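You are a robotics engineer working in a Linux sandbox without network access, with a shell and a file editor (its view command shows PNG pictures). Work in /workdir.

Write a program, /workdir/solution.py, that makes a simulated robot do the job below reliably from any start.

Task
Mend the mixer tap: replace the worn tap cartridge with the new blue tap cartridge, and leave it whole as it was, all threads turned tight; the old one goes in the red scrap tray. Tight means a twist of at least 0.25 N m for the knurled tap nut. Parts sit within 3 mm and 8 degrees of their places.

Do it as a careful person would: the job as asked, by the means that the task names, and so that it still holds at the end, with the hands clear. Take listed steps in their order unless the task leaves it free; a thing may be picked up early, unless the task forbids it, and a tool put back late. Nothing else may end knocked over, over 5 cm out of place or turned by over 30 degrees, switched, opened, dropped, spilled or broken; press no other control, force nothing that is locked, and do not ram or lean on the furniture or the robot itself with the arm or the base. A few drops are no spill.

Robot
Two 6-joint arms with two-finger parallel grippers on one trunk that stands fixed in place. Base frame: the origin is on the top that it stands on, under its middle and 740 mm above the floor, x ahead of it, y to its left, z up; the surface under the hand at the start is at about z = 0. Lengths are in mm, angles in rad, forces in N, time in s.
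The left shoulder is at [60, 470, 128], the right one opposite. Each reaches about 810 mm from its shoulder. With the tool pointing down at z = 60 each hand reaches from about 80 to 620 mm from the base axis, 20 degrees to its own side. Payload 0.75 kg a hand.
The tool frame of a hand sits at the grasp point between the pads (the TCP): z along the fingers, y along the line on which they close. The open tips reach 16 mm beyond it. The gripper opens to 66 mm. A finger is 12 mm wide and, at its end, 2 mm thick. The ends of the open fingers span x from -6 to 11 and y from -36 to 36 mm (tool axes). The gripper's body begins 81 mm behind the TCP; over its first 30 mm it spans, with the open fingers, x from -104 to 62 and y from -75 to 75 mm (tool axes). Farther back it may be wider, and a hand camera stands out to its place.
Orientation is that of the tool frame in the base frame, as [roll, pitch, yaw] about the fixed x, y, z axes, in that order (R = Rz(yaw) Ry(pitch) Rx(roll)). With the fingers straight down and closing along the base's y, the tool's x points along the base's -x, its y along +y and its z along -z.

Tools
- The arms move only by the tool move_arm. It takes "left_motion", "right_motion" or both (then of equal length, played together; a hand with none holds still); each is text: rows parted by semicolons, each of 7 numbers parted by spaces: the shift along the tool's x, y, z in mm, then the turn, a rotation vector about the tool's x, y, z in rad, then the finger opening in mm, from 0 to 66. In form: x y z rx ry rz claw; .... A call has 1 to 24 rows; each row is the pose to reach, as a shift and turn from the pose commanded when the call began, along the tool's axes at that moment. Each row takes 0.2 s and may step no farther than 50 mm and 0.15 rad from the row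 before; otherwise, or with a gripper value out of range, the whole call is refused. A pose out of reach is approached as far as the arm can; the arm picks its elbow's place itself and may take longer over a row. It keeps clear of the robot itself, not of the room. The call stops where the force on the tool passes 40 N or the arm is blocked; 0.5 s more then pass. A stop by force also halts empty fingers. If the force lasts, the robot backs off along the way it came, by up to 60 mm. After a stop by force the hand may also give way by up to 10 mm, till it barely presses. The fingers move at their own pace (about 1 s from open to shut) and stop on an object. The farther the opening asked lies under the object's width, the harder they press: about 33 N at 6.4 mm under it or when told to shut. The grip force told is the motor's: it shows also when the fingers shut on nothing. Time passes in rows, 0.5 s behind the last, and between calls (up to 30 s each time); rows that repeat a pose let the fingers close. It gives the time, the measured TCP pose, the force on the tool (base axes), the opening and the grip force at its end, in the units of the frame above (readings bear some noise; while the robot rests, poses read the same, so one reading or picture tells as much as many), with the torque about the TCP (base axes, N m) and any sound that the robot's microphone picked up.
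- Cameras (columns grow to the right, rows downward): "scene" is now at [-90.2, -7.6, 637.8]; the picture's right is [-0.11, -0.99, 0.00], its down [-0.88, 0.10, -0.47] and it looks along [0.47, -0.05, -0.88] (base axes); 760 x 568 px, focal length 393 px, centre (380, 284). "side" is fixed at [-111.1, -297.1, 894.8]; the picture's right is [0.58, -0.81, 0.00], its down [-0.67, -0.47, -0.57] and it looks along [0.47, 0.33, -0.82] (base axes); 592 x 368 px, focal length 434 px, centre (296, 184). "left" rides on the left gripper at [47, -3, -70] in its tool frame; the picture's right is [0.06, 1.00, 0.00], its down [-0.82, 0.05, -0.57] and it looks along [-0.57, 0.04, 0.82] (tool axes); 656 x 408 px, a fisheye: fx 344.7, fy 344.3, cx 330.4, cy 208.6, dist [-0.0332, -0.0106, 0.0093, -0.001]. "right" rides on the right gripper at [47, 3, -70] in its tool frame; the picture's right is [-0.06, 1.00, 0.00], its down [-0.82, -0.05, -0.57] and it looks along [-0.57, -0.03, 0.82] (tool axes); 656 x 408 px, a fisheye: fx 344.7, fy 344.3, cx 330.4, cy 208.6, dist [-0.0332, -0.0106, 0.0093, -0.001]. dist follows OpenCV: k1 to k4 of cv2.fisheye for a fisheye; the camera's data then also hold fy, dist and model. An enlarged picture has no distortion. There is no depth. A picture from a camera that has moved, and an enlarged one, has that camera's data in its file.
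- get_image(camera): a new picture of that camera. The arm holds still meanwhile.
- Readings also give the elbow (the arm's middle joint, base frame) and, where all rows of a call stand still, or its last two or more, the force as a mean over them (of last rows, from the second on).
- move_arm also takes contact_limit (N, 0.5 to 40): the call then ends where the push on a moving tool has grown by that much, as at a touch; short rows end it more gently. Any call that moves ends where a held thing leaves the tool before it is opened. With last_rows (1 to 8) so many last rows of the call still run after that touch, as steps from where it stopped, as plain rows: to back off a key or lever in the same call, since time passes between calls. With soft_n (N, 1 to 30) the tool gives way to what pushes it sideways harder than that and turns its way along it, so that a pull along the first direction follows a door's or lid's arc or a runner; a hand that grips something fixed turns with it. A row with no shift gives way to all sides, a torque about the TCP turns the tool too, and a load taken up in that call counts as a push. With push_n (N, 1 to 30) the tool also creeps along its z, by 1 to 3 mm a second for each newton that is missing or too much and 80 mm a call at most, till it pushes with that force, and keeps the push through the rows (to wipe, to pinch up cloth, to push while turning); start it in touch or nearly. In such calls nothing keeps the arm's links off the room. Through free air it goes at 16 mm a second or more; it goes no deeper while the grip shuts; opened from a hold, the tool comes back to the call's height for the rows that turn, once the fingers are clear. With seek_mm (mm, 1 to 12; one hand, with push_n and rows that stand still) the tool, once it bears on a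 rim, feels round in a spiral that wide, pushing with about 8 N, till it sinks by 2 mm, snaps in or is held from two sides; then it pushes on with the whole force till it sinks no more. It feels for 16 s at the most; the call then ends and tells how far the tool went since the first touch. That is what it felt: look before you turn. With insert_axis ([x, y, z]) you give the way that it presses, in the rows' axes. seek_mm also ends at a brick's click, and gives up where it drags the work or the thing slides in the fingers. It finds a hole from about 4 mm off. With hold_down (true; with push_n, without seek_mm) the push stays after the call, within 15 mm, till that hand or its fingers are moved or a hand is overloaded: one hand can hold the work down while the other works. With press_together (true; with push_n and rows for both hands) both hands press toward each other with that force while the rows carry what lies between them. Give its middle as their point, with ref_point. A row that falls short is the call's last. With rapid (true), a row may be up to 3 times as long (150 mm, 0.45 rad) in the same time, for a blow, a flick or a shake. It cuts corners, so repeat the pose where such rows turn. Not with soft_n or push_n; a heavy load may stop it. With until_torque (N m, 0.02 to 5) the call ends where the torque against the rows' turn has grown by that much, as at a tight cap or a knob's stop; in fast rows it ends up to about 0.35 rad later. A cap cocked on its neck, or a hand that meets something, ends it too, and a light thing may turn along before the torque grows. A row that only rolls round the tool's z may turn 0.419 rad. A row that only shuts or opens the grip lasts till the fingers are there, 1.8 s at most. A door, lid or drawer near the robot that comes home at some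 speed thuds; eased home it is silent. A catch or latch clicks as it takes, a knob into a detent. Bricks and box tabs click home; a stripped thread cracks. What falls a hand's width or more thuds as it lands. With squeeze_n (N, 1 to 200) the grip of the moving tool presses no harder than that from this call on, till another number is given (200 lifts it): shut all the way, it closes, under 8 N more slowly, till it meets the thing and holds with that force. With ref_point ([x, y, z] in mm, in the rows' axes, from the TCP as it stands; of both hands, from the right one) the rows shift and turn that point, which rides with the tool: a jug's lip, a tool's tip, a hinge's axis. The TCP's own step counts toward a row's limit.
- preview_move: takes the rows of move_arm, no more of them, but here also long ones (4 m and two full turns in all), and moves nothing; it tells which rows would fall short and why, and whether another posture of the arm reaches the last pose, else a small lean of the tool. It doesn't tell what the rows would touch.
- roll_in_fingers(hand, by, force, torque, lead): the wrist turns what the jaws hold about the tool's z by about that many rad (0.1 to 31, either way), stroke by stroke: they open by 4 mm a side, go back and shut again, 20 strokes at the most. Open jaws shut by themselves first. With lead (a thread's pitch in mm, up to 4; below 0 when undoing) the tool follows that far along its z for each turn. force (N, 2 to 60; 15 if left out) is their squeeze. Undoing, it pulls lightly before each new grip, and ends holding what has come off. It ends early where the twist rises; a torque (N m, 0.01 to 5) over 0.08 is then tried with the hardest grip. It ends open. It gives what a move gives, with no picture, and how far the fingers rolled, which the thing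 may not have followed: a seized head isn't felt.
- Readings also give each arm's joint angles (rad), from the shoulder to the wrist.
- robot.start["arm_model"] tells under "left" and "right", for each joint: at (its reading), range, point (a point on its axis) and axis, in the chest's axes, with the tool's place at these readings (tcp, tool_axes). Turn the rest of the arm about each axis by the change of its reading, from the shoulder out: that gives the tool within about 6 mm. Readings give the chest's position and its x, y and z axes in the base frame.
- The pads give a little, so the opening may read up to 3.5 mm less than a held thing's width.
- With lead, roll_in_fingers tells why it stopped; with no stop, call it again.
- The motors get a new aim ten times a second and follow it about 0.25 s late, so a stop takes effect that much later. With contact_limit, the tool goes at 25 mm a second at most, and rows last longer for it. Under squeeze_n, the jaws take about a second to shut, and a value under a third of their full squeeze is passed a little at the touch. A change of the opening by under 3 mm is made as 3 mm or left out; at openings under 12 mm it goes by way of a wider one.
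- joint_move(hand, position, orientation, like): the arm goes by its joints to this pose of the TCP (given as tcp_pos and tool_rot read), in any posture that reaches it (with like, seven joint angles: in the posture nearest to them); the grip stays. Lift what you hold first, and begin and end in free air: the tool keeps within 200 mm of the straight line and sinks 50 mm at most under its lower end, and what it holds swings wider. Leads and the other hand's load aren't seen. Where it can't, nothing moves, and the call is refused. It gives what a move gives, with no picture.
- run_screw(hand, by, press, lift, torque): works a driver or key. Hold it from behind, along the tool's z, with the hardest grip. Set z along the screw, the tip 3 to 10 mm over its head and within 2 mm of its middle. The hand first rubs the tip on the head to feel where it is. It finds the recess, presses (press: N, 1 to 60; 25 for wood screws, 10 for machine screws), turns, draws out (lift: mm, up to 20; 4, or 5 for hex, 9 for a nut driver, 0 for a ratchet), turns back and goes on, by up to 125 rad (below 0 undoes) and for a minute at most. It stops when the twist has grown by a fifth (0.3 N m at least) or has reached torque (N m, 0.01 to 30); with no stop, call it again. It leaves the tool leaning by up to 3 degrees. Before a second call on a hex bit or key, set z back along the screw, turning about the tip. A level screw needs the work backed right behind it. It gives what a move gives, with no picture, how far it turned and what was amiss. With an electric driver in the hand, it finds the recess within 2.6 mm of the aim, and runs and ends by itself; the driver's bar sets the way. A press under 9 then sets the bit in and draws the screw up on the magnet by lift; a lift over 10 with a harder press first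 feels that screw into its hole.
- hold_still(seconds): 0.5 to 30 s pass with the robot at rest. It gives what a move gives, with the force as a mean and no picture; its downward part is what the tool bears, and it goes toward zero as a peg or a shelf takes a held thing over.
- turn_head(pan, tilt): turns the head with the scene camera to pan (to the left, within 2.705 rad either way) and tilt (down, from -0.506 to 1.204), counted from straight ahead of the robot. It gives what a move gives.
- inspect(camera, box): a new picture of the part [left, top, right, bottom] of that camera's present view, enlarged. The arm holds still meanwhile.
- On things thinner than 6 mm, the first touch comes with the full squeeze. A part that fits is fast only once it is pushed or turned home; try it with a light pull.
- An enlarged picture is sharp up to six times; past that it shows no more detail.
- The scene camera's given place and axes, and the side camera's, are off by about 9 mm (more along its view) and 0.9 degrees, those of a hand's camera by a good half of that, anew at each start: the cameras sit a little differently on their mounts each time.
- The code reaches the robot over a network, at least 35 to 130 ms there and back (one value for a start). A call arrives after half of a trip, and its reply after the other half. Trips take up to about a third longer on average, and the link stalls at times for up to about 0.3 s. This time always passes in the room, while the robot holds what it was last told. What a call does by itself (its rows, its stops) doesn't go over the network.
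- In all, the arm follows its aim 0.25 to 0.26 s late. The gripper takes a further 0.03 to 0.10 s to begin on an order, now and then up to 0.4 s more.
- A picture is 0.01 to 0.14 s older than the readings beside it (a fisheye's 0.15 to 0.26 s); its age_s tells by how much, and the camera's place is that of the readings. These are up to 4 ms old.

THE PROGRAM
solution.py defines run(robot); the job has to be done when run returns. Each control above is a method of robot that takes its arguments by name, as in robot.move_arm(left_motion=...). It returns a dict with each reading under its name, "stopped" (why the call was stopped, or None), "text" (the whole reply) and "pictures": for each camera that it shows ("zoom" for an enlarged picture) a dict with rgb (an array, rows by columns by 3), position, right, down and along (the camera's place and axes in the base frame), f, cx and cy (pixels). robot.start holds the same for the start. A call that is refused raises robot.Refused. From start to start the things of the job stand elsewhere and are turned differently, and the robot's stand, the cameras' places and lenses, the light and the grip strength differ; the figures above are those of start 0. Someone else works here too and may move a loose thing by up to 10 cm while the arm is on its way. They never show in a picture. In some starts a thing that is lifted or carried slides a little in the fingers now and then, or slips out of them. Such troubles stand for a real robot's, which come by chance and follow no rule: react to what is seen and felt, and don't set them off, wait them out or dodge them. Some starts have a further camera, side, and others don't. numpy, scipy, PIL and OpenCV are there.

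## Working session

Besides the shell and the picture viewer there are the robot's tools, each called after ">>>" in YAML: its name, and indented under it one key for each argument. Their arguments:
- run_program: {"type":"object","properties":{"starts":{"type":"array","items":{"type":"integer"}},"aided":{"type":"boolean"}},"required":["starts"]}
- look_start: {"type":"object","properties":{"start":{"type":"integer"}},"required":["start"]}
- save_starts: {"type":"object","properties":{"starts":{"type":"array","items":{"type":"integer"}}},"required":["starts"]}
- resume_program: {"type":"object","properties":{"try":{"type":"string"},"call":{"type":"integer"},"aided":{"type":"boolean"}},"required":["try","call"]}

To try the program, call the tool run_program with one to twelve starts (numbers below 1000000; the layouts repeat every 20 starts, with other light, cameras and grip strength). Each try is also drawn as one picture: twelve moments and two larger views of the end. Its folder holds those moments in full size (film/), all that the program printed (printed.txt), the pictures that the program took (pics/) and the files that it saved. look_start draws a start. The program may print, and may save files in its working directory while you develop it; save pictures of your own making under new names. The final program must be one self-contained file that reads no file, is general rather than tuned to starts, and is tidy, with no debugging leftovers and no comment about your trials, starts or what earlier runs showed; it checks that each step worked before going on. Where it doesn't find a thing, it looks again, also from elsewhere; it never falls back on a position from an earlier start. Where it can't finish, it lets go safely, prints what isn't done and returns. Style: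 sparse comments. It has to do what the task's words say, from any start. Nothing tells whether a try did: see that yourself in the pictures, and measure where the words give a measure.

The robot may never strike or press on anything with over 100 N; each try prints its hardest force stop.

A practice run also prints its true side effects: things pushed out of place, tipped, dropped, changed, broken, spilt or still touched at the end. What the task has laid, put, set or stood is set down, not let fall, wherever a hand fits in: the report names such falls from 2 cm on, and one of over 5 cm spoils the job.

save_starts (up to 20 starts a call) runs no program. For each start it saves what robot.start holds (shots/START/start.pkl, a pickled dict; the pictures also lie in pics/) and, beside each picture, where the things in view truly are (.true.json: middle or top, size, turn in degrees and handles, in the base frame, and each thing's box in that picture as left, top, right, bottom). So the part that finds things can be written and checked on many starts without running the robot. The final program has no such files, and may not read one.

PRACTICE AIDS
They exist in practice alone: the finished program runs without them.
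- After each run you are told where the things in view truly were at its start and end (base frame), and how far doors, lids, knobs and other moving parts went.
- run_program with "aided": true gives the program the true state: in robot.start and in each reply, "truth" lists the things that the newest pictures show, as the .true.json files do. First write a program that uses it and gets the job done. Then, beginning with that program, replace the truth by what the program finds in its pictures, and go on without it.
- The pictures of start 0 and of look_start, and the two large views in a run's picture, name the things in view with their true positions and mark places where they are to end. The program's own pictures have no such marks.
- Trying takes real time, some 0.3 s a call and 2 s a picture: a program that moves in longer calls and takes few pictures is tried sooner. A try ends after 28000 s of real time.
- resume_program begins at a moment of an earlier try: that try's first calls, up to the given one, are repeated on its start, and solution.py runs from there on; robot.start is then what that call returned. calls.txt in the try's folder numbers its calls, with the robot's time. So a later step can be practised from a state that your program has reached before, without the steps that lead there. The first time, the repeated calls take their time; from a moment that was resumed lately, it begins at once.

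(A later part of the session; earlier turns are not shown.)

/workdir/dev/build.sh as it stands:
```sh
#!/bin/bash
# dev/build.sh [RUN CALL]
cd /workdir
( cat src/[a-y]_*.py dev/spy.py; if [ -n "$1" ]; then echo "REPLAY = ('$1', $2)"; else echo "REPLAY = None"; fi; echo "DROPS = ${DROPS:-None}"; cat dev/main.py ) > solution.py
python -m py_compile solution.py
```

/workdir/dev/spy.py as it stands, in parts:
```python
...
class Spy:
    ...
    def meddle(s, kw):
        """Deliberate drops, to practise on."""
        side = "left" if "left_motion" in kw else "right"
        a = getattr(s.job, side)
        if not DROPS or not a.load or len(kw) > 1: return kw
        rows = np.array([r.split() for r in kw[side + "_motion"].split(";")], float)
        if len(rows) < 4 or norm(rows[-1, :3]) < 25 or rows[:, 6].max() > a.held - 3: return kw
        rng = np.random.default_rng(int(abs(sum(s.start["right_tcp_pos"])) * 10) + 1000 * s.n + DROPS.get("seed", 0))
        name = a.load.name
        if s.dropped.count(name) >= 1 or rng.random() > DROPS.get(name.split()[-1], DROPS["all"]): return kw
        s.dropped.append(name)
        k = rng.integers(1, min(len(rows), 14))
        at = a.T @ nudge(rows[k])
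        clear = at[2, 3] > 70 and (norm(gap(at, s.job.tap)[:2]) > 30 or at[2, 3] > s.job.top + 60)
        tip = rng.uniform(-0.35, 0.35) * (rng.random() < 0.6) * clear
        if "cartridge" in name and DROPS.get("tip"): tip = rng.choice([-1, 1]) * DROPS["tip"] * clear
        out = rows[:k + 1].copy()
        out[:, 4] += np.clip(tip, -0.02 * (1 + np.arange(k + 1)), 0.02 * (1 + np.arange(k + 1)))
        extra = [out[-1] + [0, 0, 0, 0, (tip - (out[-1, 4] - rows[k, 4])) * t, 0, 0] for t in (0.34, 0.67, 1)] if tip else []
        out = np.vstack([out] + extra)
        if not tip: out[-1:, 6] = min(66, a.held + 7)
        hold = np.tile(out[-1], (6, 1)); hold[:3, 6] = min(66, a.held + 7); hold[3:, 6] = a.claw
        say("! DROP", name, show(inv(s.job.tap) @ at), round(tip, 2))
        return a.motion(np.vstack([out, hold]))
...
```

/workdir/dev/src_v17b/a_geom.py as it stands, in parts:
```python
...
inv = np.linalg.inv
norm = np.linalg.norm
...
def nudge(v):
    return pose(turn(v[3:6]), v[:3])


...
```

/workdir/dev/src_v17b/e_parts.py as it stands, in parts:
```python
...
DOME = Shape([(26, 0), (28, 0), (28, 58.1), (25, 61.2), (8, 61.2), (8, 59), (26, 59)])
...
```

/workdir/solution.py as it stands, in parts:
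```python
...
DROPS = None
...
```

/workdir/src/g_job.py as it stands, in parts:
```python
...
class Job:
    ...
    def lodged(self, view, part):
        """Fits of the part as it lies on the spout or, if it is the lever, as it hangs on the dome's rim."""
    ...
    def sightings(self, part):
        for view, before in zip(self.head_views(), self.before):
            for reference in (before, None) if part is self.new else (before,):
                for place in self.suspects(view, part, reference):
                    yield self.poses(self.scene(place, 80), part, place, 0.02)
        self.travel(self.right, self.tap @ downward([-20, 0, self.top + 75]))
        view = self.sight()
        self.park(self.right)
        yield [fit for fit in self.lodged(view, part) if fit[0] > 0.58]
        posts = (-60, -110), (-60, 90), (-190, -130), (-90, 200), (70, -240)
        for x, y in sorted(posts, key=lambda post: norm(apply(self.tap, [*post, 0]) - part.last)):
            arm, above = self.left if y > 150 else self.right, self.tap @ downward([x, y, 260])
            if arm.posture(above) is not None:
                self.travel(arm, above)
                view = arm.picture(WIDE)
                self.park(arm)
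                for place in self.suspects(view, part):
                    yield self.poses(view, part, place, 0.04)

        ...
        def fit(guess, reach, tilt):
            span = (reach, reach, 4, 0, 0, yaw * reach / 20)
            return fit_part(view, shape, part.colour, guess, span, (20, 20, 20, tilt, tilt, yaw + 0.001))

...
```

```bash
cd /workdir && sed -n '/RECOVER worn/,$p' runs/061_start168/log.txt | grep -v "turn_head\|hold_still\|'scene'" | cut -c1-210 | head -70
```

```text
! RECOVER worn cartridge the worn cartridge slipped out of the fingers [3.8 -2.3 212.5 | -24.4 -0.2 179.7]
  #196 t=246.5 r 2 [ 0.  0.  0.  0.  0.  0. 66.]  p=[259.1, -55.3, 207.9] w=66.0 g=0.2 F=[-3.3, -4.6, -1.8] T=[-0.03, -0.03, 0.0] 
  #197 t=247.5 r 2 [-0.17 -0.33 -0.03 -0.   -0.   -0.   66.  ]  p=[259.1, -55.2, 207.9] w=66.0 g=0.1 F=[-3.3, -4.7, -1.1] T=[0.0, -0.04, 0.01] 
  #198 t=248.2 r 1 [ 3.98 -0.23 -9.19 -0.    0.    0.   66.  ]  p=[258.7, -55.0, 217.1] w=66.0 g=0.1 F=[-5.9, -8.3, -3.6] T=[0.12, -0.1, -0.04] 
  #199 t=250.2 r 7 [-5.37  1.87 15.58  0.01 -0.45  0.   66.  ]  p=[258.5, -52.8, 191.5] w=66.0 g=0.1 F=[4.9, 9.5, 1.6] T=[-0.15, 0.09, 0.0] 
  #200 pic {'camera': 'right', 'box': [110, 0, 550, 240]}
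   sight jump [-0.59 -0.31 -0.19]
   SEATED worn cartridge [-1.9 0.5 -9.3 | 1.3 -0.2 -7.2] 0.55 TRUE c=-69 -2 106 foot=88 yaw=2 tilt=90
  #201 t=271.5 r 16 [   1.35 -373.41  -76.26   -0.02    0.04    0.02   66.  ]  p=[283.1, -420.6, 294.8] w=66.0 g=0.0 F=[0.3, 0.3, -3.3] T=[0.0, -0.17, -0.01] 
search worn cartridge [ 210.74 -203.03   20.  ] 0.02 0.00 0.00 [183.1 -223.9 0.0 | 0.0 0.0 -86.2] TRUE c=185 -48 106 foot=88 yaw=2 tilt=90
search worn cartridge [ 231.3  -254.86   20.  ] 0.02 0.00 0.00 [207.9 -239.4 0.0 | 0.0 0.0 148.0] TRUE c=185 -48 106 foot=88 yaw=2 tilt=90
search worn cartridge [ 101.46 -188.1    20.  ] 0.02 0.00 0.00 [99.4 -185.9 0.0 | 0.0 0.0 109.1] TRUE c=185 -48 106 foot=88 yaw=2 tilt=90
search worn cartridge [ 139.56 -230.32   20.  ] 0.02 0.00 0.00 [161.6 -214.0 0.0 | 0.0 0.0 71.4] TRUE c=185 -48 106 foot=88 yaw=2 tilt=90
search worn cartridge [ 103.14 -268.36   20.  ] 0.02 0.00 0.00 [94.7 -242.6 0.0 | 0.0 0.0 110.2] TRUE c=185 -48 106 foot=88 yaw=2 tilt=90
search worn cartridge [ 244.63 -171.45   20.  ] 0.02 0.00 0.00 [242.5 -182.2 0.0 | 0.0 0.0 -158.4] TRUE c=185 -48 106 foot=88 yaw=2 tilt=90
search worn cartridge [ 211.19 -208.27   20.  ] 0.02 0.00 0.00 [190.6 -214.1 0.0 | 0.0 0.0 -167.5] TRUE c=185 -48 106 foot=88 yaw=2 tilt=90
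search worn cartridge [ 111.5 -131.    20. ] 0.02 0.00 0.00 [112.3 -154.4 0.0 | 0.0 0.0 130.1] TRUE c=185 -48 106 foot=88 yaw=2 tilt=90
search worn cartridge [ 230.21 -252.87   20.  ] 0.02 0.00 0.00 [207.2 -234.5 0.0 | 0.0 0.0 155.6] TRUE c=185 -48 106 foot=88 yaw=2 tilt=90
search worn cartridge [  98.37 -186.63   20.  ] 0.02 0.00 0.00 [90.0 -210.2 0.0 | 0.0 0.0 123.3] TRUE c=185 -48 106 foot=88 yaw=2 tilt=90
search worn cartridge [ 239.   -175.04   20.  ] 0.02 0.00 0.00 [221.2 -197.9 0.0 | 0.0 0.0 -140.0] TRUE c=185 -48 106 foot=88 yaw=2 tilt=90
search worn cartridge [ 210.55 -212.55   20.  ] 0.02 0.00 0.00 [220.7 -207.4 0.0 | 0.0 0.0 137.5] TRUE c=185 -48 106 foot=88 yaw=2 tilt=90
search worn cartridge [  99.8  -188.96   20.  ] 0.02 0.00 0.00 [106.6 -164.7 0.0 | 0.0 0.0 101.2] TRUE c=185 -48 106 foot=88 yaw=2 tilt=90
search worn cartridge [ 244.83 -260.92   20.  ] 0.02 0.00 0.00 [254.7 -237.8 0.0 | 0.0 0.0 82.5] TRUE c=185 -48 106 foot=88 yaw=2 tilt=90
search worn cartridge [ 140.21 -230.27   20.  ] 0.02 0.00 0.00 [159.2 -216.6 0.0 | 0.0 0.0 162.2] TRUE c=185 -48 106 foot=88 yaw=2 tilt=90
  #226 t=332.9 r 16 [ 20.53 371.55  81.19   0.02  -0.06  -0.02  66.  ]  p=[237.8, -55.7, 203.0] w=66.0 g=0.1 F=[-2.0, -6.5, -3.8] T=[0.16, -0.08, 0.02] 
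  #227 pic {'camera': 'right', 'box': [110, 0, 550, 240]}
   sight jump [ 0.97 -0.67 -1.77]
  #228 t=336.8 r 16 [ -19.38 -371.1   -72.12   -0.      0.07    0.02   66.  ]  p=[283.8, -418.8, 294.7] w=66.0 g=0.0 F=[0.8, -0.6, -2.4] T=[-0.01, -0.22, 0.02] 
search worn cartridge [154.08 -46.73 100.  ] 0.04 -0.01 0.27 [211.5 -46.6 87.0 | 0.0 0.0 -173.9] TRUE c=185 -48 106 foot=88 yaw=2 tilt=90
search worn cartridge [179.08 -46.52 100.  ] 0.04 0.13 0.55 [225.1 -47.1 87.0 | 0.0 0.0 -177.8] TRUE c=185 -48 106 foot=88 yaw=2 tilt=90
search worn cartridge [204.08 -46.31 100.  ] 0.04 0.11 0.53 [225.1 -47.1 87.0 | 0.0 0.0 -177.8] TRUE c=185 -48 106 foot=88 yaw=2 tilt=90
  #229 t=348.7 r 12 [ 65.19 259.99  22.55   0.    -0.07  -0.01  66.  ]  p=[201.7, -167.8, 262.1] w=66.0 g=0.1 F=[-1.3, -3.7, -1.7] T=[-0.16, 0.05, -0.04] 
  #230 pic {'camera': 'right', 'box': [110, 0, 550, 240]}
  #231 t=351.7 r 12 [ -64.31 -258.08  -16.5    -0.01    0.07    0.01   66.  ]  p=[283.0, -415.8, 296.3] w=66.0 g=0.1 F=[0.1, 0.6, -2.7] T=[0.02, -0.13, -0.04] 
  #232 t=354.9 l 13 [ 118.   -256.7    40.9    -0.01   -0.01   -0.01   66.  ]  p=[161.5, 157.4, 259.3] w=66.0 g=0.0 F=[-1.0, 4.7, -2.2] T=[0.13, 0.08, -0.03] 
  #233 pic {'camera': 'left', 'box': [110, 0, 550, 240]}
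  #234 t=358.1 l 13 [-120.19  252.27  -37.69    0.01    0.01    0.01   66.  ]  p=[277.4, 409.1, 296.9] w=66.0 g=0.1 F=[-3.0, 0.2, -3.5] T=[0.03, -0.16, -0.01] 
search worn cartridge [208.48 227.83  20.  ] 0.04 -0.01 -0.01 [177.8 235.2 4.0 | 0.0 0.0 131.5] TRUE c=185 -48 106 foot=88 yaw=2 tilt=90
search worn cartridge [159.95 313.03  20.  ] 0.04 -0.01 -0.01 [178.2 319.3 4.0 | 0.0 0.0 2.4] TRUE c=185 -48 106 foot=88 yaw=2 tilt=90
  #235 t=368.1 r 14 [191.66 244.23  28.21  -0.01  -0.08  -0.01  66.  ]  p=[76.7, -189.3, 259.7] w=66.0 g=0.1 F=[0.2, -3.5, -1.7] T=[-0.21, 0.06, 0.03] 
  #236 pic {'camera': 'right', 'box': [110, 0, 550, 240]}
  #237 t=371.5 r 14 [-190.41 -245.69  -14.1     0.01    0.09    0.01   66.  ]  p=[282.1, -416.8, 296.6] w=66.0 g=0.1 F=[-3.1, -0.8, -3.2] T=[-0.01, -0.15, 0.01] 
search worn cartridge [182.8  -62.44  20.  ] 0.04 -0.01 0.27 [182.3 -121.4 0.0 | 0.0 0.0 91.0] TRUE c=185 -48 106 foot=88 yaw=2 tilt=90
search worn cartridge [182.8  -62.44  20.  ] 0.15 0.18 0.31 [198.2 -120.1 16.1 | -25.3 -4.4 90.4] TRUE c=185 -48 106 foot=88 yaw=2 tilt=90
  #238 t=380.9 r 8 [-56.12 122.07  29.14   0.02  -0.03  -0.01  66.  ]  p=[329.3, -294.0, 260.0] w=66.0 g=0.0 F=[-2.9, -2.7, -3.0] T=[-0.08, 0.14, 0.01] 
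  #239 pic {'camera': 'right', 'box': [110, 0, 550, 240]}
  #240 t=383.1 r 8 [  55.77 -123.52  -31.36   -0.01    0.01    0.01   66.  ]  p=[286.2, -415.5, 299.9] w=66.0 g=0.1 F=[3.3, 1.3, 2.9] T=[0.1, -0.18, -0.02] 
  #247 pic {'right_motion': '5.9230 17.8782 -92.7562 0.0340 -0.0189 -0.0571 66.0000; 10.4357 41.1942 -76.1988 0.0768 -0.0448 -0.1404 66.0000; 14.8792 64.7595 -59.7042 0.1178 -0.0744 -0.2290 66.0000; 19.3273 88.
  #248 pic {'right_motion': '7.5106 20.8593 -22.2109 0.0345 -0.0192 -0.0826 66.0000; 14.5737 43.7238 -11.0122 0.0702 -0.0427 -0.1748 66.0000; 21.6084 66.8264 0.1559 0.1046 -0.0695 -0.2704 66.0000; 28.6897 90.16
   grasp right [42.5 0.0 -48.5 | -57.3 0.0 0.0] 1 1 46.0
  #249 t=392.3 r 18 [ 97.99 333.93 178.11   0.34  -0.49  -1.54  46.  ]  p=[166.3, -102.7, 103.8] w=46.0 g=0.2 F=[0.1, 1.0, 2.7] T=[-0.14, 0.03, -0.08] 
  #250 pic {'camera': 'right', 'box': [110, 0, 550, 240]}
   on table worn cartridge [202.2 -121.2 1.5 | -25.3 -6.0 92.8] 0.34 TRUE c=185 -48 106 foot=88 yaw=2 tilt=90
  #251 t=394.6 r 5 [ 0.93  8.21 36.21 -0.   -0.03 -0.04 46.  ]  p=[176.5, -101.4, 69.3] w=46.0 g=0.1 F=[0.0, 0.2, 2.5] T=[-0.14, 0.02, -0.1] 
  #252 t=395.3 r 1 [ 0.47  0.69  8.13 -0.01  0.01 -0.   46.  ]  p=[179.5, -101.2, 62.0] w=46.0 g=0.1 F=[-1.0, -0.3, 2.1] T=[-0.16, 0.01, -0.08] 
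  #253 t=396.1 r 1 [-0.12 -0.09  4.33 -0.01 -0.    0.   46.  ]  p=[182.4, -100.5, 58.3] w=46.0 g=0.1 F=[-0.7, -0.4, 1.2] T=[-0.13, -0.05, -0.1] 
  #254 t=396.8 r 1 [-0.04  0.74  1.61  0.   -0.   -0.   46.  ]  p=[182.3, -100.9, 56.1] w=46.0 g=0.1 F=[0.6, 0.8, 2.6] T=[-0.12, -0.05, -0.1] 
  #255 pic {'camera': 'right', 'box': [110, 0, 550, 240]}
   on table worn cartridge [203.0 -120.5 0.6 | -25.6 -8.9 93.1] 0.33 TRUE c=185 -48 106 foot=88 yaw=2 tilt=90
  #256 t=398.1 r 2 [ 0.3   0.47 15.06  0.02 -0.05  0.02 46.  ]  p=[188.7, -99.0, 42.7] w=46.0 g=0.1 F=[-0.5, 0.8, 3.1] T=[-0.11, -0.02, -0.12] 
  #257 t=398.9 r 1 [ 0.67  0.18  7.09 -0.   -0.    0.   46.  ]  p=[193.0, -98.5, 36.3] w=46.0 g=0.0 F=[-0.9, 0.8, 3.0] T=[-0.1, -0.03, -0.11] 
  #258 t=399.6 r 1 [-0.14  0.92  3.39 -0.    0.   -0.   46.  ]  p=[193.3, -99.8, 32.3] w=46.0 g=0.0 F=[-0.2, -2.5, 2.1] T=[-0.12, -0.08, -0.07] 
  #259 t=400.4 r 1 [-1.86 -0.87  1.99  0.   -0.    0.   46.  ]  p=[194.3, -99.8, 30.0] w=46.0 g=0.1 F=[-1.9, -5.0, 6.1] T=[-0.3, 0.08, -0.1] 
  #260 t=401.1 r 1 [-2.28 -1.13  0.48  0.   -0.01  0.   46.  ]  p=[194.6, -97.5, 29.8] w=46.0 g=0.0 F=[-1.8, -4.5, 3.3] T=[-0.12, 0.0, 0.02] 
  #261 pic {'camera': 'right', 'box': [110, 0, 550, 240]}
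   on table worn cartridge [208.8 -119.9 0.6 | -25.5 -9.3 93.4] 0.29 TRUE c=185 -48 106 foot=88 yaw=2 tilt=90
  #262 t=407.2 r 2 [ 0.  0.  0.  0.  0.  0. 20.]  p=[194.0, -95.8, 30.2] w=27.9 g=24.4 F=[-3.1, -4.4, 6.9] T=[-0.07, -0.13, -0.08] 
  #263 t=408.9 r 6 [ -2.09 -15.48 -25.69   0.     0.     0.    20.  ]  p=[195.5, -98.3, 50.7] w=19.8 g=0.1 F=[0.4, 0.5, -3.7] T=[0.14, 0.03, 0.09] 
! RECOVER worn cartridge the worn cartridge slipped out of the fingers [-64.1 -49.2 46.9 | 25.5 8.2 -87.2]
  #264 t=410.3 r 2 [ 0.   0.   0.   0.   0.   0.  43.9]  p=[196.0, -98.4, 51.6] w=44.0 g=0.0 F=[0.4, 1.5, -4.0] T=[0.08, 0.05, 0.0] 
```

```bash
cd /workdir && python - <<'EOF'
p='src/g_job.py'; s=open(p).read()
s=s.replace("yield [fit for fit in self.lodged(view, part) if fit[0] > 0.58]","yield [fit for fit in self.lodged(view, part) if fit[0] > (0.58 if part.shape is DOME else 0.43)]")
open(p,'w').write(s)
EOF
DROPS=None dev/build.sh 059_start168 199
```

```text
(no output)
```

>>> resume_program:
  try: "059_start168"
  call: 199
  aided: true

```text
start 168: the program ran to its end; ended at 940 s after 478 calls; force stops 0; side effects: none; picture: runs/062_start168/film.png
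truly, at the start (base frame, mm): blue tap cartridge middle [232.0, -306.0, 40.0], turned -105.0 degrees; chrome dome middle [250.0, -50.0, 131.0], turned -90.0 degrees; mixer lever middle [216.0, -50.0, 178.0], turned -90.0 degrees; red scrap tray top [220.0, 280.0, 4.0], turned -90.0 degrees; mixer tap leaflet middle [511.0, -173.0, 133.0], turned -95.0 degrees; red scrap tray middle [220.0, 280.0, 13.0], turned -90.0 degrees
truly, at the end (base frame, mm): blue tap cartridge middle [248.0, -49.0, 140.0], turned -90.0 degrees; knurled tap nut middle [250.0, -50.0, 130.0], turned -173.0 degrees; hot limit ring middle [250.0, -50.0, 148.0], turned -90.0 degrees; chrome dome middle [250.0, -50.0, 131.0], turned -89.0 degrees; mixer lever middle [216.0, -50.0, 178.0], turned -90.0 degrees; worn tap cartridge middle [206.0, 287.0, 44.0], turned -6.0 degrees; red scrap tray top [220.0, 280.0, 4.0], turned -90.0 degrees; red scrap tray middle [220.0, 280.0, 13.0], turned -90.0 degrees; mixer tap leaflet middle [511.0, -173.0, 133.0], turned -95.0 degrees
The tap is mended and the worn cartridge is in the tray.
calls 677
```

```bash
cd /workdir && cp -r src dev/src_v17c && time python dev/z1.py 2>&1 | tail -30
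```

```text
146 blue cartridge 1 [ 41. -23.   0.] fixed by []
146 blue cartridge 1 [-20. -89.   0.] fixed by []
146 blue cartridge 1 [ 91. -10.   0.] fixed by []
146 ring 1 [-51. -30.   0.] fixed by []
146 ring 1 [ 38. -38.   0.] fixed by []
150 nut 2 [ 166. -183.    0.] fixed by ['dome']
150 nut 1 [  91. -136.    0.] fixed by []
150 ring 0 [  77. -100.    0.] fixed by []
151 ring 1 [ 43. -93.   0.] fixed by []
151 ring 1 [ 48. -13.   0.] fixed by []
154 ring 0 [-101.   18.    0.] fixed by ['dome']
156 ring 1 [-88. -78.   0.] fixed by []
156 ring 1 [-158. -129.    0.] fixed by ['lever']
[(('blue cartridge', 'fixed', 0), 3), (('blue cartridge', 'n'), 64), (('blue cartridge', 'none'), 3), (('dome', 'n'), 64), (('nut', 'fixed', 0), 1), (('nut', 'fixed', 1), 1), (('nut', 'n'), 64), (('nut', 'none'), 2), (('ring', 'fixed', 0), 6), (('ring', 'fixed', 1), 2), (('ring', 'n'), 64), (('ring', 'none'), 8)]
real	2m7.643s
user	2m6.495s
sys	0m0.725s
```

```bash
cd /workdir && python - <<'EOF'
p='dev/spy.py'; s=open(p).read()
s=s.replace('''        s.dropped.append(name)
        k = rng.integers(1, min(len(rows), 14))
''','''        k = rng.integers(1, min(len(rows), 14))
        if DROPS.get("over"):
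            ats = [inv(s.job.tap) @ a.T @ nudge(r) for r in rows]
            ks = [i for i, T in enumerate(ats) if i and norm(T[:2, 3]) < 40 and (T @ s.job.hold)[2, 3] > s.job.top + 3]
            if not ks: return kw
            k = min(ks[rng.integers(min(len(ks), 3))], 14)
        s.dropped.append(name)
''')
open(p,'w').write(s)
EOF
DROPS='{"all":0,"lever":1,"cartridge":0.4,"over":1}' dev/build.sh
```

```text
(no output)
```

>>> run_program:
  starts: [173,174,175,176,177,178,179,180]
  aided: true

```text
start 173: the program ran to its end; ended at 561 s after 477 calls; force stops 0; side effects: none; picture: runs/063_start173/film.png
truly, at the start (base frame, mm): blue tap cartridge middle [237.0, -238.0, 40.0], turned 34.0 degrees; chrome dome middle [200.0, -100.0, 131.0], turned -90.0 degrees; mixer lever middle [166.0, -100.0, 178.0], turned -90.0 degrees; red scrap tray top [170.0, 230.0, 4.0], turned -90.0 degrees; red scrap tray middle [170.0, 230.0, 13.0], turned -90.0 degrees; mixer tap leaflet middle [440.0, 20.0, 133.0], turned -96.0 degrees
truly, at the end (base frame, mm): blue tap cartridge middle [198.0, -100.0, 140.0], turned -89.0 degrees; chrome dome middle [200.0, -101.0, 131.0], turned -89.0 degrees; mixer lever middle [166.0, -100.0, 178.0], turned -90.0 degrees; worn tap cartridge middle [156.0, 242.0, 44.0], turned -91.0 degrees; red scrap tray top [170.0, 230.0, 4.0], turned -90.0 degrees; red scrap tray middle [170.0, 230.0, 13.0], turned -90.0 degrees
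The tap is mended and the worn cartridge is in the tray.
calls 477

start 174: the program ran to its end; ended at 666 s after 565 calls; force stops 0; side effects: none; picture: runs/063_start174/film.png
truly, at the start (base frame, mm): blue tap cartridge middle [196.0, -172.0, 40.0], turned 154.0 degrees; chrome dome middle [350.0, -150.0, 131.0], turned -90.0 degrees; mixer lever middle [316.0, -150.0, 178.0], turned -90.0 degrees; red scrap tray top [320.0, 180.0, 4.0], turned -90.0 degrees; mixer tap leaflet middle [571.0, -245.0, 133.0], turned -88.0 degrees; red scrap tray middle [320.0, 180.0, 13.0], turned -90.0 degrees
truly, at the end (base frame, mm): blue tap cartridge middle [348.0, -149.0, 140.0], turned -90.0 degrees; chrome dome middle [350.0, -149.0, 131.0], turned -89.0 degrees; mixer lever middle [316.0, -150.0, 178.0], turned -90.0 degrees; worn tap cartridge middle [305.0, 184.0, 44.0], turned -90.0 degrees; red scrap tray top [320.0, 180.0, 4.0], turned -90.0 degrees; red scrap tray middle [320.0, 180.0, 13.0], turned -90.0 degrees; mixer tap leaflet middle [571.0, -245.0, 133.0], turned -88.0 degrees
The tap is mended and the worn cartridge is in the tray.
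calls 565

start 175: the program ran to its end; ended at 617 s after 535 calls; force stops 0; side effects: none; picture: runs/063_start175/film.png
truly, at the start (base frame, mm): blue tap cartridge middle [188.0, -230.0, 40.0], turned 60.0 degrees; chrome dome middle [200.0, -100.0, 131.0], turned -90.0 degrees; mixer lever middle [165.0, -100.0, 178.0], turned -90.0 degrees; red scrap tray top [170.0, 230.0, 4.0], turned -90.0 degrees; mixer tap leaflet middle [465.0, -139.0, 133.0], turned -98.0 degrees; red scrap tray middle [170.0, 230.0, 13.0], turned -90.0 degrees
truly, at the end (base frame, mm): blue tap cartridge middle [198.0, -100.0, 140.0], turned -89.0 degrees; chrome dome middle [200.0, -100.0, 131.0], turned -91.0 degrees; mixer lever middle [166.0, -100.0, 178.0], turned -91.0 degrees; worn tap cartridge middle [157.0, 246.0, 44.0], turned -90.0 degrees; red scrap tray top [170.0, 230.0, 4.0], turned -90.0 degrees; red scrap tray middle [170.0, 230.0, 13.0], turned -90.0 degrees; mixer tap leaflet middle [465.0, -139.0, 133.0], turned -98.0 degrees
The tap is mended and the worn cartridge is in the tray.
calls 535

start 176: the program ran to its end; ended at 790 s after 646 calls; force stops 0; side effects: none; picture: runs/063_start176/film.png
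truly, at the start (base frame, mm): blue tap cartridge middle [110.0, -289.0, 40.0], turned -81.0 degrees; chrome dome middle [250.0, -50.0, 131.0], turned -90.0 degrees; mixer lever middle [215.0, -50.0, 178.0], turned -90.0 degrees; red scrap tray top [220.0, 280.0, 4.0], turned -90.0 degrees; mixer tap leaflet middle [470.0, -55.0, 133.0], turned -108.0 degrees; red scrap tray middle [220.0, 280.0, 13.0], turned -90.0 degrees
truly, at the end (base frame, mm): blue tap cartridge middle [248.0, -50.0, 140.0], turned -90.0 degrees; chrome dome middle [249.0, -51.0, 131.0], turned -90.0 degrees; mixer lever middle [215.0, -50.0, 178.0], turned -90.0 degrees; worn tap cartridge middle [210.0, 290.0, 44.0], turned -89.0 degrees; red scrap tray top [220.0, 280.0, 4.0], turned -90.0 degrees; red scrap tray middle [220.0, 280.0, 13.0], turned -90.0 degrees
The tap is mended and the worn cartridge is in the tray.
calls 646

start 177: the program ran to its end; ended at 770 s after 637 calls; force stops 0; side effects: none; picture: runs/063_start177/film.png
truly, at the start (base frame, mm): blue tap cartridge middle [221.0, -261.0, 40.0], turned -63.0 degrees; chrome dome middle [250.0, -50.0, 131.0], turned -90.0 degrees; mixer lever middle [215.0, -50.0, 178.0], turned -90.0 degrees; red scrap tray top [220.0, 280.0, 4.0], turned -90.0 degrees; mixer tap leaflet middle [483.0, -85.0, 133.0], turned -70.0 degrees; red scrap tray middle [220.0, 280.0, 13.0], turned -90.0 degrees
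truly, at the end (base frame, mm): blue tap cartridge middle [248.0, -50.0, 140.0], turned -89.0 degrees; chrome dome middle [250.0, -50.0, 131.0], turned -112.0 degrees; mixer lever middle [216.0, -50.0, 178.0], turned -89.0 degrees; worn tap cartridge middle [213.0, 288.0, 44.0], turned -89.0 degrees; red scrap tray top [220.0, 280.0, 4.0], turned -90.0 degrees; red scrap tray middle [220.0, 280.0, 13.0], turned -90.0 degrees; mixer tap leaflet middle [483.0, -85.0, 133.0], turned -70.0 degrees
The tap is mended and the worn cartridge is in the tray.
calls 637

start 178: the program ran to its end; ended at 575 s after 497 calls; force stops 0; side effects: none; picture: runs/063_start178/film.png
truly, at the start (base frame, mm): blue tap cartridge middle [243.0, -249.0, 40.0], turned 22.0 degrees; chrome dome middle [250.0, -50.0, 131.0], turned -90.0 degrees; mixer lever middle [216.0, -50.0, 178.0], turned -90.0 degrees; red scrap tray top [220.0, 280.0, 4.0], turned -90.0 degrees; mixer tap leaflet middle [548.0, -74.0, 133.0], turned -87.0 degrees; red scrap tray middle [220.0, 280.0, 13.0], turned -90.0 degrees
truly, at the end (base frame, mm): blue tap cartridge middle [248.0, -50.0, 140.0], turned -89.0 degrees; chrome dome middle [250.0, -49.0, 131.0], turned -90.0 degrees; mixer lever middle [216.0, -50.0, 178.0], turned -90.0 degrees; worn tap cartridge middle [211.0, 288.0, 44.0], turned -91.0 degrees; red scrap tray top [220.0, 280.0, 4.0], turned -90.0 degrees; red scrap tray middle [220.0, 280.0, 13.0], turned -90.0 degrees
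The tap is mended and the worn cartridge is in the tray.
calls 497

start 179: the program ran to its end; ended at 531 s after 447 calls; force stops 0; side effects: none; picture: runs/063_start179/film.png
truly, at the start (base frame, mm): blue tap cartridge middle [186.0, -234.0, 40.0], turned 33.0 degrees; chrome dome middle [250.0, -50.0, 131.0], turned -90.0 degrees; mixer lever middle [216.0, -50.0, 178.0], turned -90.0 degrees; red scrap tray top [220.0, 280.0, 4.0], turned -90.0 degrees; mixer tap leaflet middle [503.0, -92.0, 133.0], turned -84.0 degrees; red scrap tray middle [220.0, 280.0, 13.0], turned -90.0 degrees
truly, at the end (base frame, mm): blue tap cartridge middle [248.0, -50.0, 140.0], turned -90.0 degrees; chrome dome middle [250.0, -49.0, 131.0], turned -90.0 degrees; mixer lever middle [216.0, -50.0, 178.0], turned -89.0 degrees; worn tap cartridge middle [212.0, 291.0, 44.0], turned -90.0 degrees; red scrap tray top [220.0, 280.0, 4.0], turned -90.0 degrees; red scrap tray middle [220.0, 280.0, 13.0], turned -90.0 degrees; mixer tap leaflet middle [503.0, -92.0, 133.0], turned -84.0 degrees
The tap is mended and the worn cartridge is in the tray.
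calls 447

start 180: the program ran to its end; ended at 673 s after 550 calls; force stops 0; side effects: none; picture: runs/063_start180/film.png
truly, at the start (base frame, mm): blue tap cartridge middle [213.0, -172.0, 40.0], turned -172.0 degrees; chrome dome middle [350.0, -150.0, 131.0], turned -90.0 degrees; mixer lever middle [316.0, -150.0, 178.0], turned -90.0 degrees; red scrap tray top [320.0, 180.0, 4.0], turned -90.0 degrees; red scrap tray middle [320.0, 180.0, 13.0], turned -90.0 degrees; mixer tap leaflet middle [592.0, -28.0, 133.0], turned -107.0 degrees
truly, at the end (base frame, mm): blue tap cartridge middle [348.0, -150.0, 140.0], turned -89.0 degrees; chrome dome middle [349.0, -151.0, 131.0], turned -88.0 degrees; mixer lever middle [316.0, -150.0, 178.0], turned -90.0 degrees; worn tap cartridge middle [310.0, 193.0, 44.0], turned -90.0 degrees; red scrap tray top [320.0, 180.0, 4.0], turned -90.0 degrees; red scrap tray middle [320.0, 180.0, 13.0], turned -90.0 degrees
The tap is mended and the worn cartridge is in the tray.
calls 550
```

```bash
cd /workdir && cat dev/chk.py | head -40; python dev/chk.py 063; for s in 173 174 175 176 177 178 179 180; do echo "== $s"; grep -E "^!|hooked|SEATED" runs/063_start$s/log.txt | grep -A1 -E "^!|hooked" | grep -v "^--" | cut -c1-170; done
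```

```text
import re,sys,glob
for d in sorted(glob.glob('/workdir/runs/'+sys.argv[1]+'*')):
    L=open(d+'/log.txt').read()
    last=lambda p:(re.findall(p,L) or ['-'])[-1]
    snd=re.findall(r'heard: (\w+)',L)
    tw=last(r'twists \[(.*?)\]').split()[-2:]
    print(d[-7:],'drops',L.count('! DROP'),'rec',L.count('RECOVER'),'stuck',L.count('! stuck'),'notfast',L.count('NOT FAST'),[s for s in snd if s!='thud'][-1:],tw,'|',
      *[last(r'SEATED %s .*TRUE (.*)'%n).replace('foot=','f').replace('tilt=','t').replace('yaw=','y')+' |' for n in ('nut','ring','lever')])
tart173 drops 2 rec 1 stuck 0 notfast 0 ['snap'] ['0.45', '0.51'] | c=0 0 130 f117 y-80 t0 | c=0 0 148 f144 y0 t0 | c=-34 0 178 f167 y0 t0 |
tart174 drops 2 rec 1 stuck 0 notfast 0 ['snap'] ['0.41', '0.53'] | c=0 0 130 f117 y-75 t0 | c=0 1 148 f144 y0 t0 | c=-34 0 178 f167 y0 t0 |
tart175 drops 3 rec 2 stuck 0 notfast 0 ['snap'] ['0.44', '0.52'] | c=0 0 130 f117 y-85 t0 | c=0 0 148 f144 y0 t0 | c=-34 0 178 f167 y-1 t0 |
tart176 drops 2 rec 1 stuck 1 notfast 0 ['snap'] ['0.43', '0.53'] | c=0 0 130 f117 y-105 t0 | c=0 0 148 f144 y1 t0 | c=-35 0 178 f167 y0 t0 |
tart177 drops 1 rec 1 stuck 1 notfast 0 ['snap'] ['0.38', '0.47'] | c=0 0 130 f117 y-90 t0 | c=0 0 148 f144 y-1 t0 | c=-34 0 178 f167 y1 t0 |
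tart178 drops 2 rec 1 stuck 0 notfast 0 ['snap'] ['0.3', '0.45'] | c=0 0 130 f117 y-88 t0 | c=0 0 148 f144 y1 t0 | c=-34 0 178 f167 y0 t0 |
tart179 drops 1 rec 0 stuck 0 notfast 0 ['snap'] ['0.41', '0.49'] | c=0 0 130 f117 y-87 t0 | c=0 1 148 f144 y0 t0 | c=-34 0 178 f167 y1 t0 |
tart180 drops 2 rec 1 stuck 0 notfast 0 ['snap'] ['0.44', '0.55'] | c=0 0 130 f117 y-74 t0 | c=0 1 148 f144 y0 t0 | c=-34 0 178 f167 y0 t0 |
== 173
! DROP lever [0.8 -0.9 205.7 | 0.1 -0.0 -179.6] 0.0
! DROP worn cartridge [0.9 0.5 204.5 | -0.1 -0.1 -179.6] 0.0
! RECOVER worn cartridge the worn cartridge slipped out of the fingers [2.6 -0.4 198.7 | -0.6 -0.8 -179.8]
   SEATED worn cartridge [0.6 0.1 -0.4 | -0.2 -0.1 -1.8] 0.74 TRUE c=-2 0 140 foot=100 yaw=-2 tilt=0
== 174
! DROP lever [1.3 0.8 209.4 | -0.1 -0.1 -179.8] 0.0
! DROP blue cartridge [-23.9 -11.2 224.7 | -0.3 0.1 -177.2] 0.23
! RECOVER blue cartridge the blue cartridge slipped out of the fingers [-20.3 -17.8 231.5 | -12.9 -0.0 -178.9]
   SEATED blue cartridge [-2.2 0.3 -6.5 | -0.2 -0.2 -5.3] 0.1 TRUE c=-113 -101 17 foot=-4 yaw=-161 tilt=90
== 175
! DROP lever [2.5 0.2 200.7 | -0.3 -0.3 179.8] -0.0
! DROP worn cartridge [4.0 -0.2 204.2 | 0.1 -0.4 179.9] 0.0
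! RECOVER worn cartridge the worn cartridge slipped out of the fingers [2.1 -1.9 199.0 | -0.3 -1.3 179.9]
   SEATED worn cartridge [0.7 0.4 -1.0 | -0.3 -0.2 0.3] 0.71 TRUE c=-2 0 140 foot=100 yaw=0 tilt=0
! DROP blue cartridge [-0.8 -54.6 221.5 | -0.6 -0.8 -115.8] -0.33
! RECOVER blue cartridge the blue cartridge slipped out of the fingers [-7.5 -56.2 229.9 | -6.0 16.0 -117.3]
   SEATED blue cartridge [-6.6 2.6 7.5 | 0.3 0.2 8.5] 0.1 TRUE c=-21 -44 58 foot=18 yaw=63 tilt=0
== 176
! DROP lever [0.8 -0.5 200.4 | 0.1 0.1 -179.9] -0.0
! DROP blue cartridge [3.2 -3.1 230.0 | -0.4 -0.2 -179.7] 0.0
! RECOVER blue cartridge the blue cartridge slipped out of the fingers [2.4 0.0 228.3 | -0.1 0.1 -179.6]
   SEATED blue cartridge [-1.4 -0.2 -9.4 | 0.7 0.2 -5.8] 0.1 TRUE c=-51 -73 32 foot=10 yaw=56 tilt=90
! stuck [-1.5 0.7 11.8 | -4.2 -3.3 -0.4]
   SEATED lever [0.8 -0.3 0.9 | -0.1 -0.1 -0.2] 0.63 TRUE c=-35 0 178 foot=167 yaw=0 tilt=0
== 177
! DROP lever [3.1 -0.9 211.3 | -0.1 0.1 179.4] 0.0
! RECOVER lever the lever slipped out of the fingers [1.5 -1.8 211.0 | -0.1 0.1 179.8]
   SEATED lever [0.2 -3.9 1.1 | -0.1 0.0 -1.9] 0.38 TRUE c=-224 -84 10 foot=0 yaw=-96 tilt=180
! stuck [-0.1 0.5 9.8 | -2.9 -2.6 0.5]
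   SEATED lever [0.9 -0.2 0.7 | -0.4 0.2 0.7] 0.7 TRUE c=-34 0 178 foot=167 yaw=1 tilt=0
== 178
! DROP lever [0.9 -0.1 209.3 | -0.1 -0.2 -179.9] 0.0
! RECOVER lever the lever slipped out of the fingers [1.6 -1.2 210.8 | 0.0 0.1 179.8]
   SEATED lever [0.3 -1.8 -1.0 | -1.0 0.0 -0.6] 0.66 TRUE c=-35 0 177 foot=161 yaw=0 tilt=6
! DROP worn cartridge [1.9 0.6 204.5 | -0.3 -0.4 -179.7] 0.24
   SEATED blue cartridge [0.6 0.2 0.2 | -0.4 -0.1 0.6] 0.67 TRUE c=-2 0 140 foot=100 yaw=1 tilt=0
== 179
! DROP lever [2.0 0.6 209.5 | -0.1 0.2 179.9] -0.0
   SEATED blue cartridge [0.3 0.2 0.4 | -0.4 0.0 -0.4] 0.68 TRUE c=-2 0 140 foot=100 yaw=0 tilt=0
== 180
! DROP lever [1.4 0.2 205.9 | -0.2 -0.1 -179.6] -0.0
! DROP blue cartridge [-17.3 0.0 211.5 | -2.6 -0.1 -178.3] -0.26
! RECOVER blue cartridge the blue cartridge slipped out of the fingers [2.3 -0.4 232.5 | 16.1 -0.6 -179.8]
   SEATED blue cartridge [-5.1 -2.0 4.7 | -0.3 -0.0 -1.0] 0.1 TRUE c=84 146 15 foot=-8 yaw=10 tilt=90
```

```bash
cd /workdir && grep -E "dome|^!|grasp|spot|TAKE|PUT" runs/063_start177/log.txt | grep -v "^  #" | cut -c1-190 | head -60
```

```text
TAKE OFF lever
! DROP lever [3.1 -0.9 211.3 | -0.1 0.1 179.4] 0.0
! RECOVER lever the lever slipped out of the fingers [1.5 -1.8 211.0 | -0.1 0.1 179.8]
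   grasp right [5.3 0.0 23.4 | -16.9 0.0 180.0] 2 2 46.0
   spot [148.0 -184.0 0.0 | 0.0 0.0 -135.8] 102.21456462898821
   grasp right [9.8 0.0 20.1 | -37.8 0.0 180.0] 2 1 46.0
   spot [116.0 -152.0 0.0 | 0.0 0.0 -0.8] 102.14815393946792
   grasp right [-7.0 -0.0 7.5 | 57.3 0.0 -180.0] 1 1 46.0
   spot [116.0 -152.0 0.0 | 0.0 0.0 -0.8] 102.14815393946792
   grasp right [-7.6 -0.0 22.1 | 39.9 0.0 -0.0] 1 0 46.0
   spot [116.0 -152.0 0.0 | 0.0 0.0 -0.8] 102.14815393946792
   grasp right [0.0 0.0 0.0 | -0.0 0.0 0.0] 0 0 46.0
   spot [148.0 -184.0 0.0 | 0.0 0.0 -0.8] 102.21456462898821
TAKE OFF dome
   in hand dome [-0.5 -0.3 -1.5 | 0.4 0.2 0.0] 0.65 at [-1.3 -1.7 200.3 | 0.3 -0.6 -0.1] TRUE c=-2 -2 232 foot=201 yaw=-17 tilt=1 [0.65]
   spot [212.0 -176.0 0.0 | 0.0 0.0 -0.8] 158.46248705390914
   in hand dome [-1.4 0.0 -5.2 | 0.6 -0.3 0.0] 0.57 at [-37.8 -126.3 18.3 | -0.2 -0.4 0.0] TRUE c=-39 -126 50 foot=19 yaw=-22 tilt=1 [0.57]
TAKE OFF ring
   spot [304.0 -348.0 0.0 | 0.0 0.0 -0.8] 181.954858012164
TAKE OFF nut
   spot [136.0 -260.0 0.0 | 0.0 0.0 -0.8] 197.78038507970095
   spot [128.0 60.0 0.0 | 0.0 0.0 -0.8] 336.79709606620077
   grasp left [0.0 0.0 0.0 | 0.0 0.0 0.0] 0 0 30
PUT ON blue cartridge
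   grasp right [0.0 0.0 0.0 | 0.0 0.0 0.0] 0 0 30
PUT ON nut
   grasp right [0.0 0.0 0.0 | 0.0 0.0 0.0] 0 0 65.0
PUT ON ring
   grasp right [0.0 0.0 0.0 | 0.0 0.0 0.0] 0 0 45.0
PUT ON dome
   grasp right [0.0 0.0 0.0 | 0.0 0.0 0.0] 0 0 66
   on table dome [213.8 -175.9 -0.4 | 0.2 -0.0 -0.9] 0.77 TRUE c=213 -176 31 foot=0 yaw=-22 tilt=0
   on table dome [213.2 -175.9 -0.5 | 0.2 0.0 -0.9] 0.73 TRUE c=213 -176 31 foot=0 yaw=-22 tilt=0
   on table dome [213.0 -175.4 -0.7 | 0.1 -0.2 -0.9] 0.75 TRUE c=213 -176 31 foot=0 yaw=-22 tilt=0
   in hand dome [0.0 -0.2 0.4 | -0.0 0.2 -0.0] 0.59 at [-38.4 -132.4 21.3 | 0.9 1.4 -0.0] TRUE c=-40 -132 52 foot=21 yaw=-22 tilt=2 [0.59]
   in hand dome [-0.0 -0.4 0.4 | 0.1 0.4 -0.0] 0.62 at [-0.8 -1.0 212.3 | -0.4 -0.5 0.1] TRUE c=-2 -1 244 foot=213 yaw=-22 tilt=1 [0.62]
   in hand dome [-0.0 -0.4 0.4 | 0.1 0.4 -0.0] 0.61 at [0.6 -0.8 153.0 | 0.0 -0.1 -0.2] TRUE c=0 -1 184 foot=153 yaw=-22 tilt=0 [0.61]
   in hand dome [-0.4 -0.4 0.4 | 0.6 0.4 -0.0] 0.55 at [0.3 0.5 100.1 | -0.1 -1.0 -0.1] TRUE c=0 0 131 foot=100 yaw=-22 tilt=1 [0.55]
   fast dome
   SEATED dome [-0.3 -0.1 -0.1 | 0.8 -0.0 0.0] 0.71 TRUE c=0 0 131 foot=100 yaw=-22 tilt=0
PUT ON lever
   grasp right [0.0 0.0 0.0 | -0.0 0.0 0.0] 0 0 46.0
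! stuck [-0.1 0.5 9.8 | -2.9 -2.6 0.5]
```

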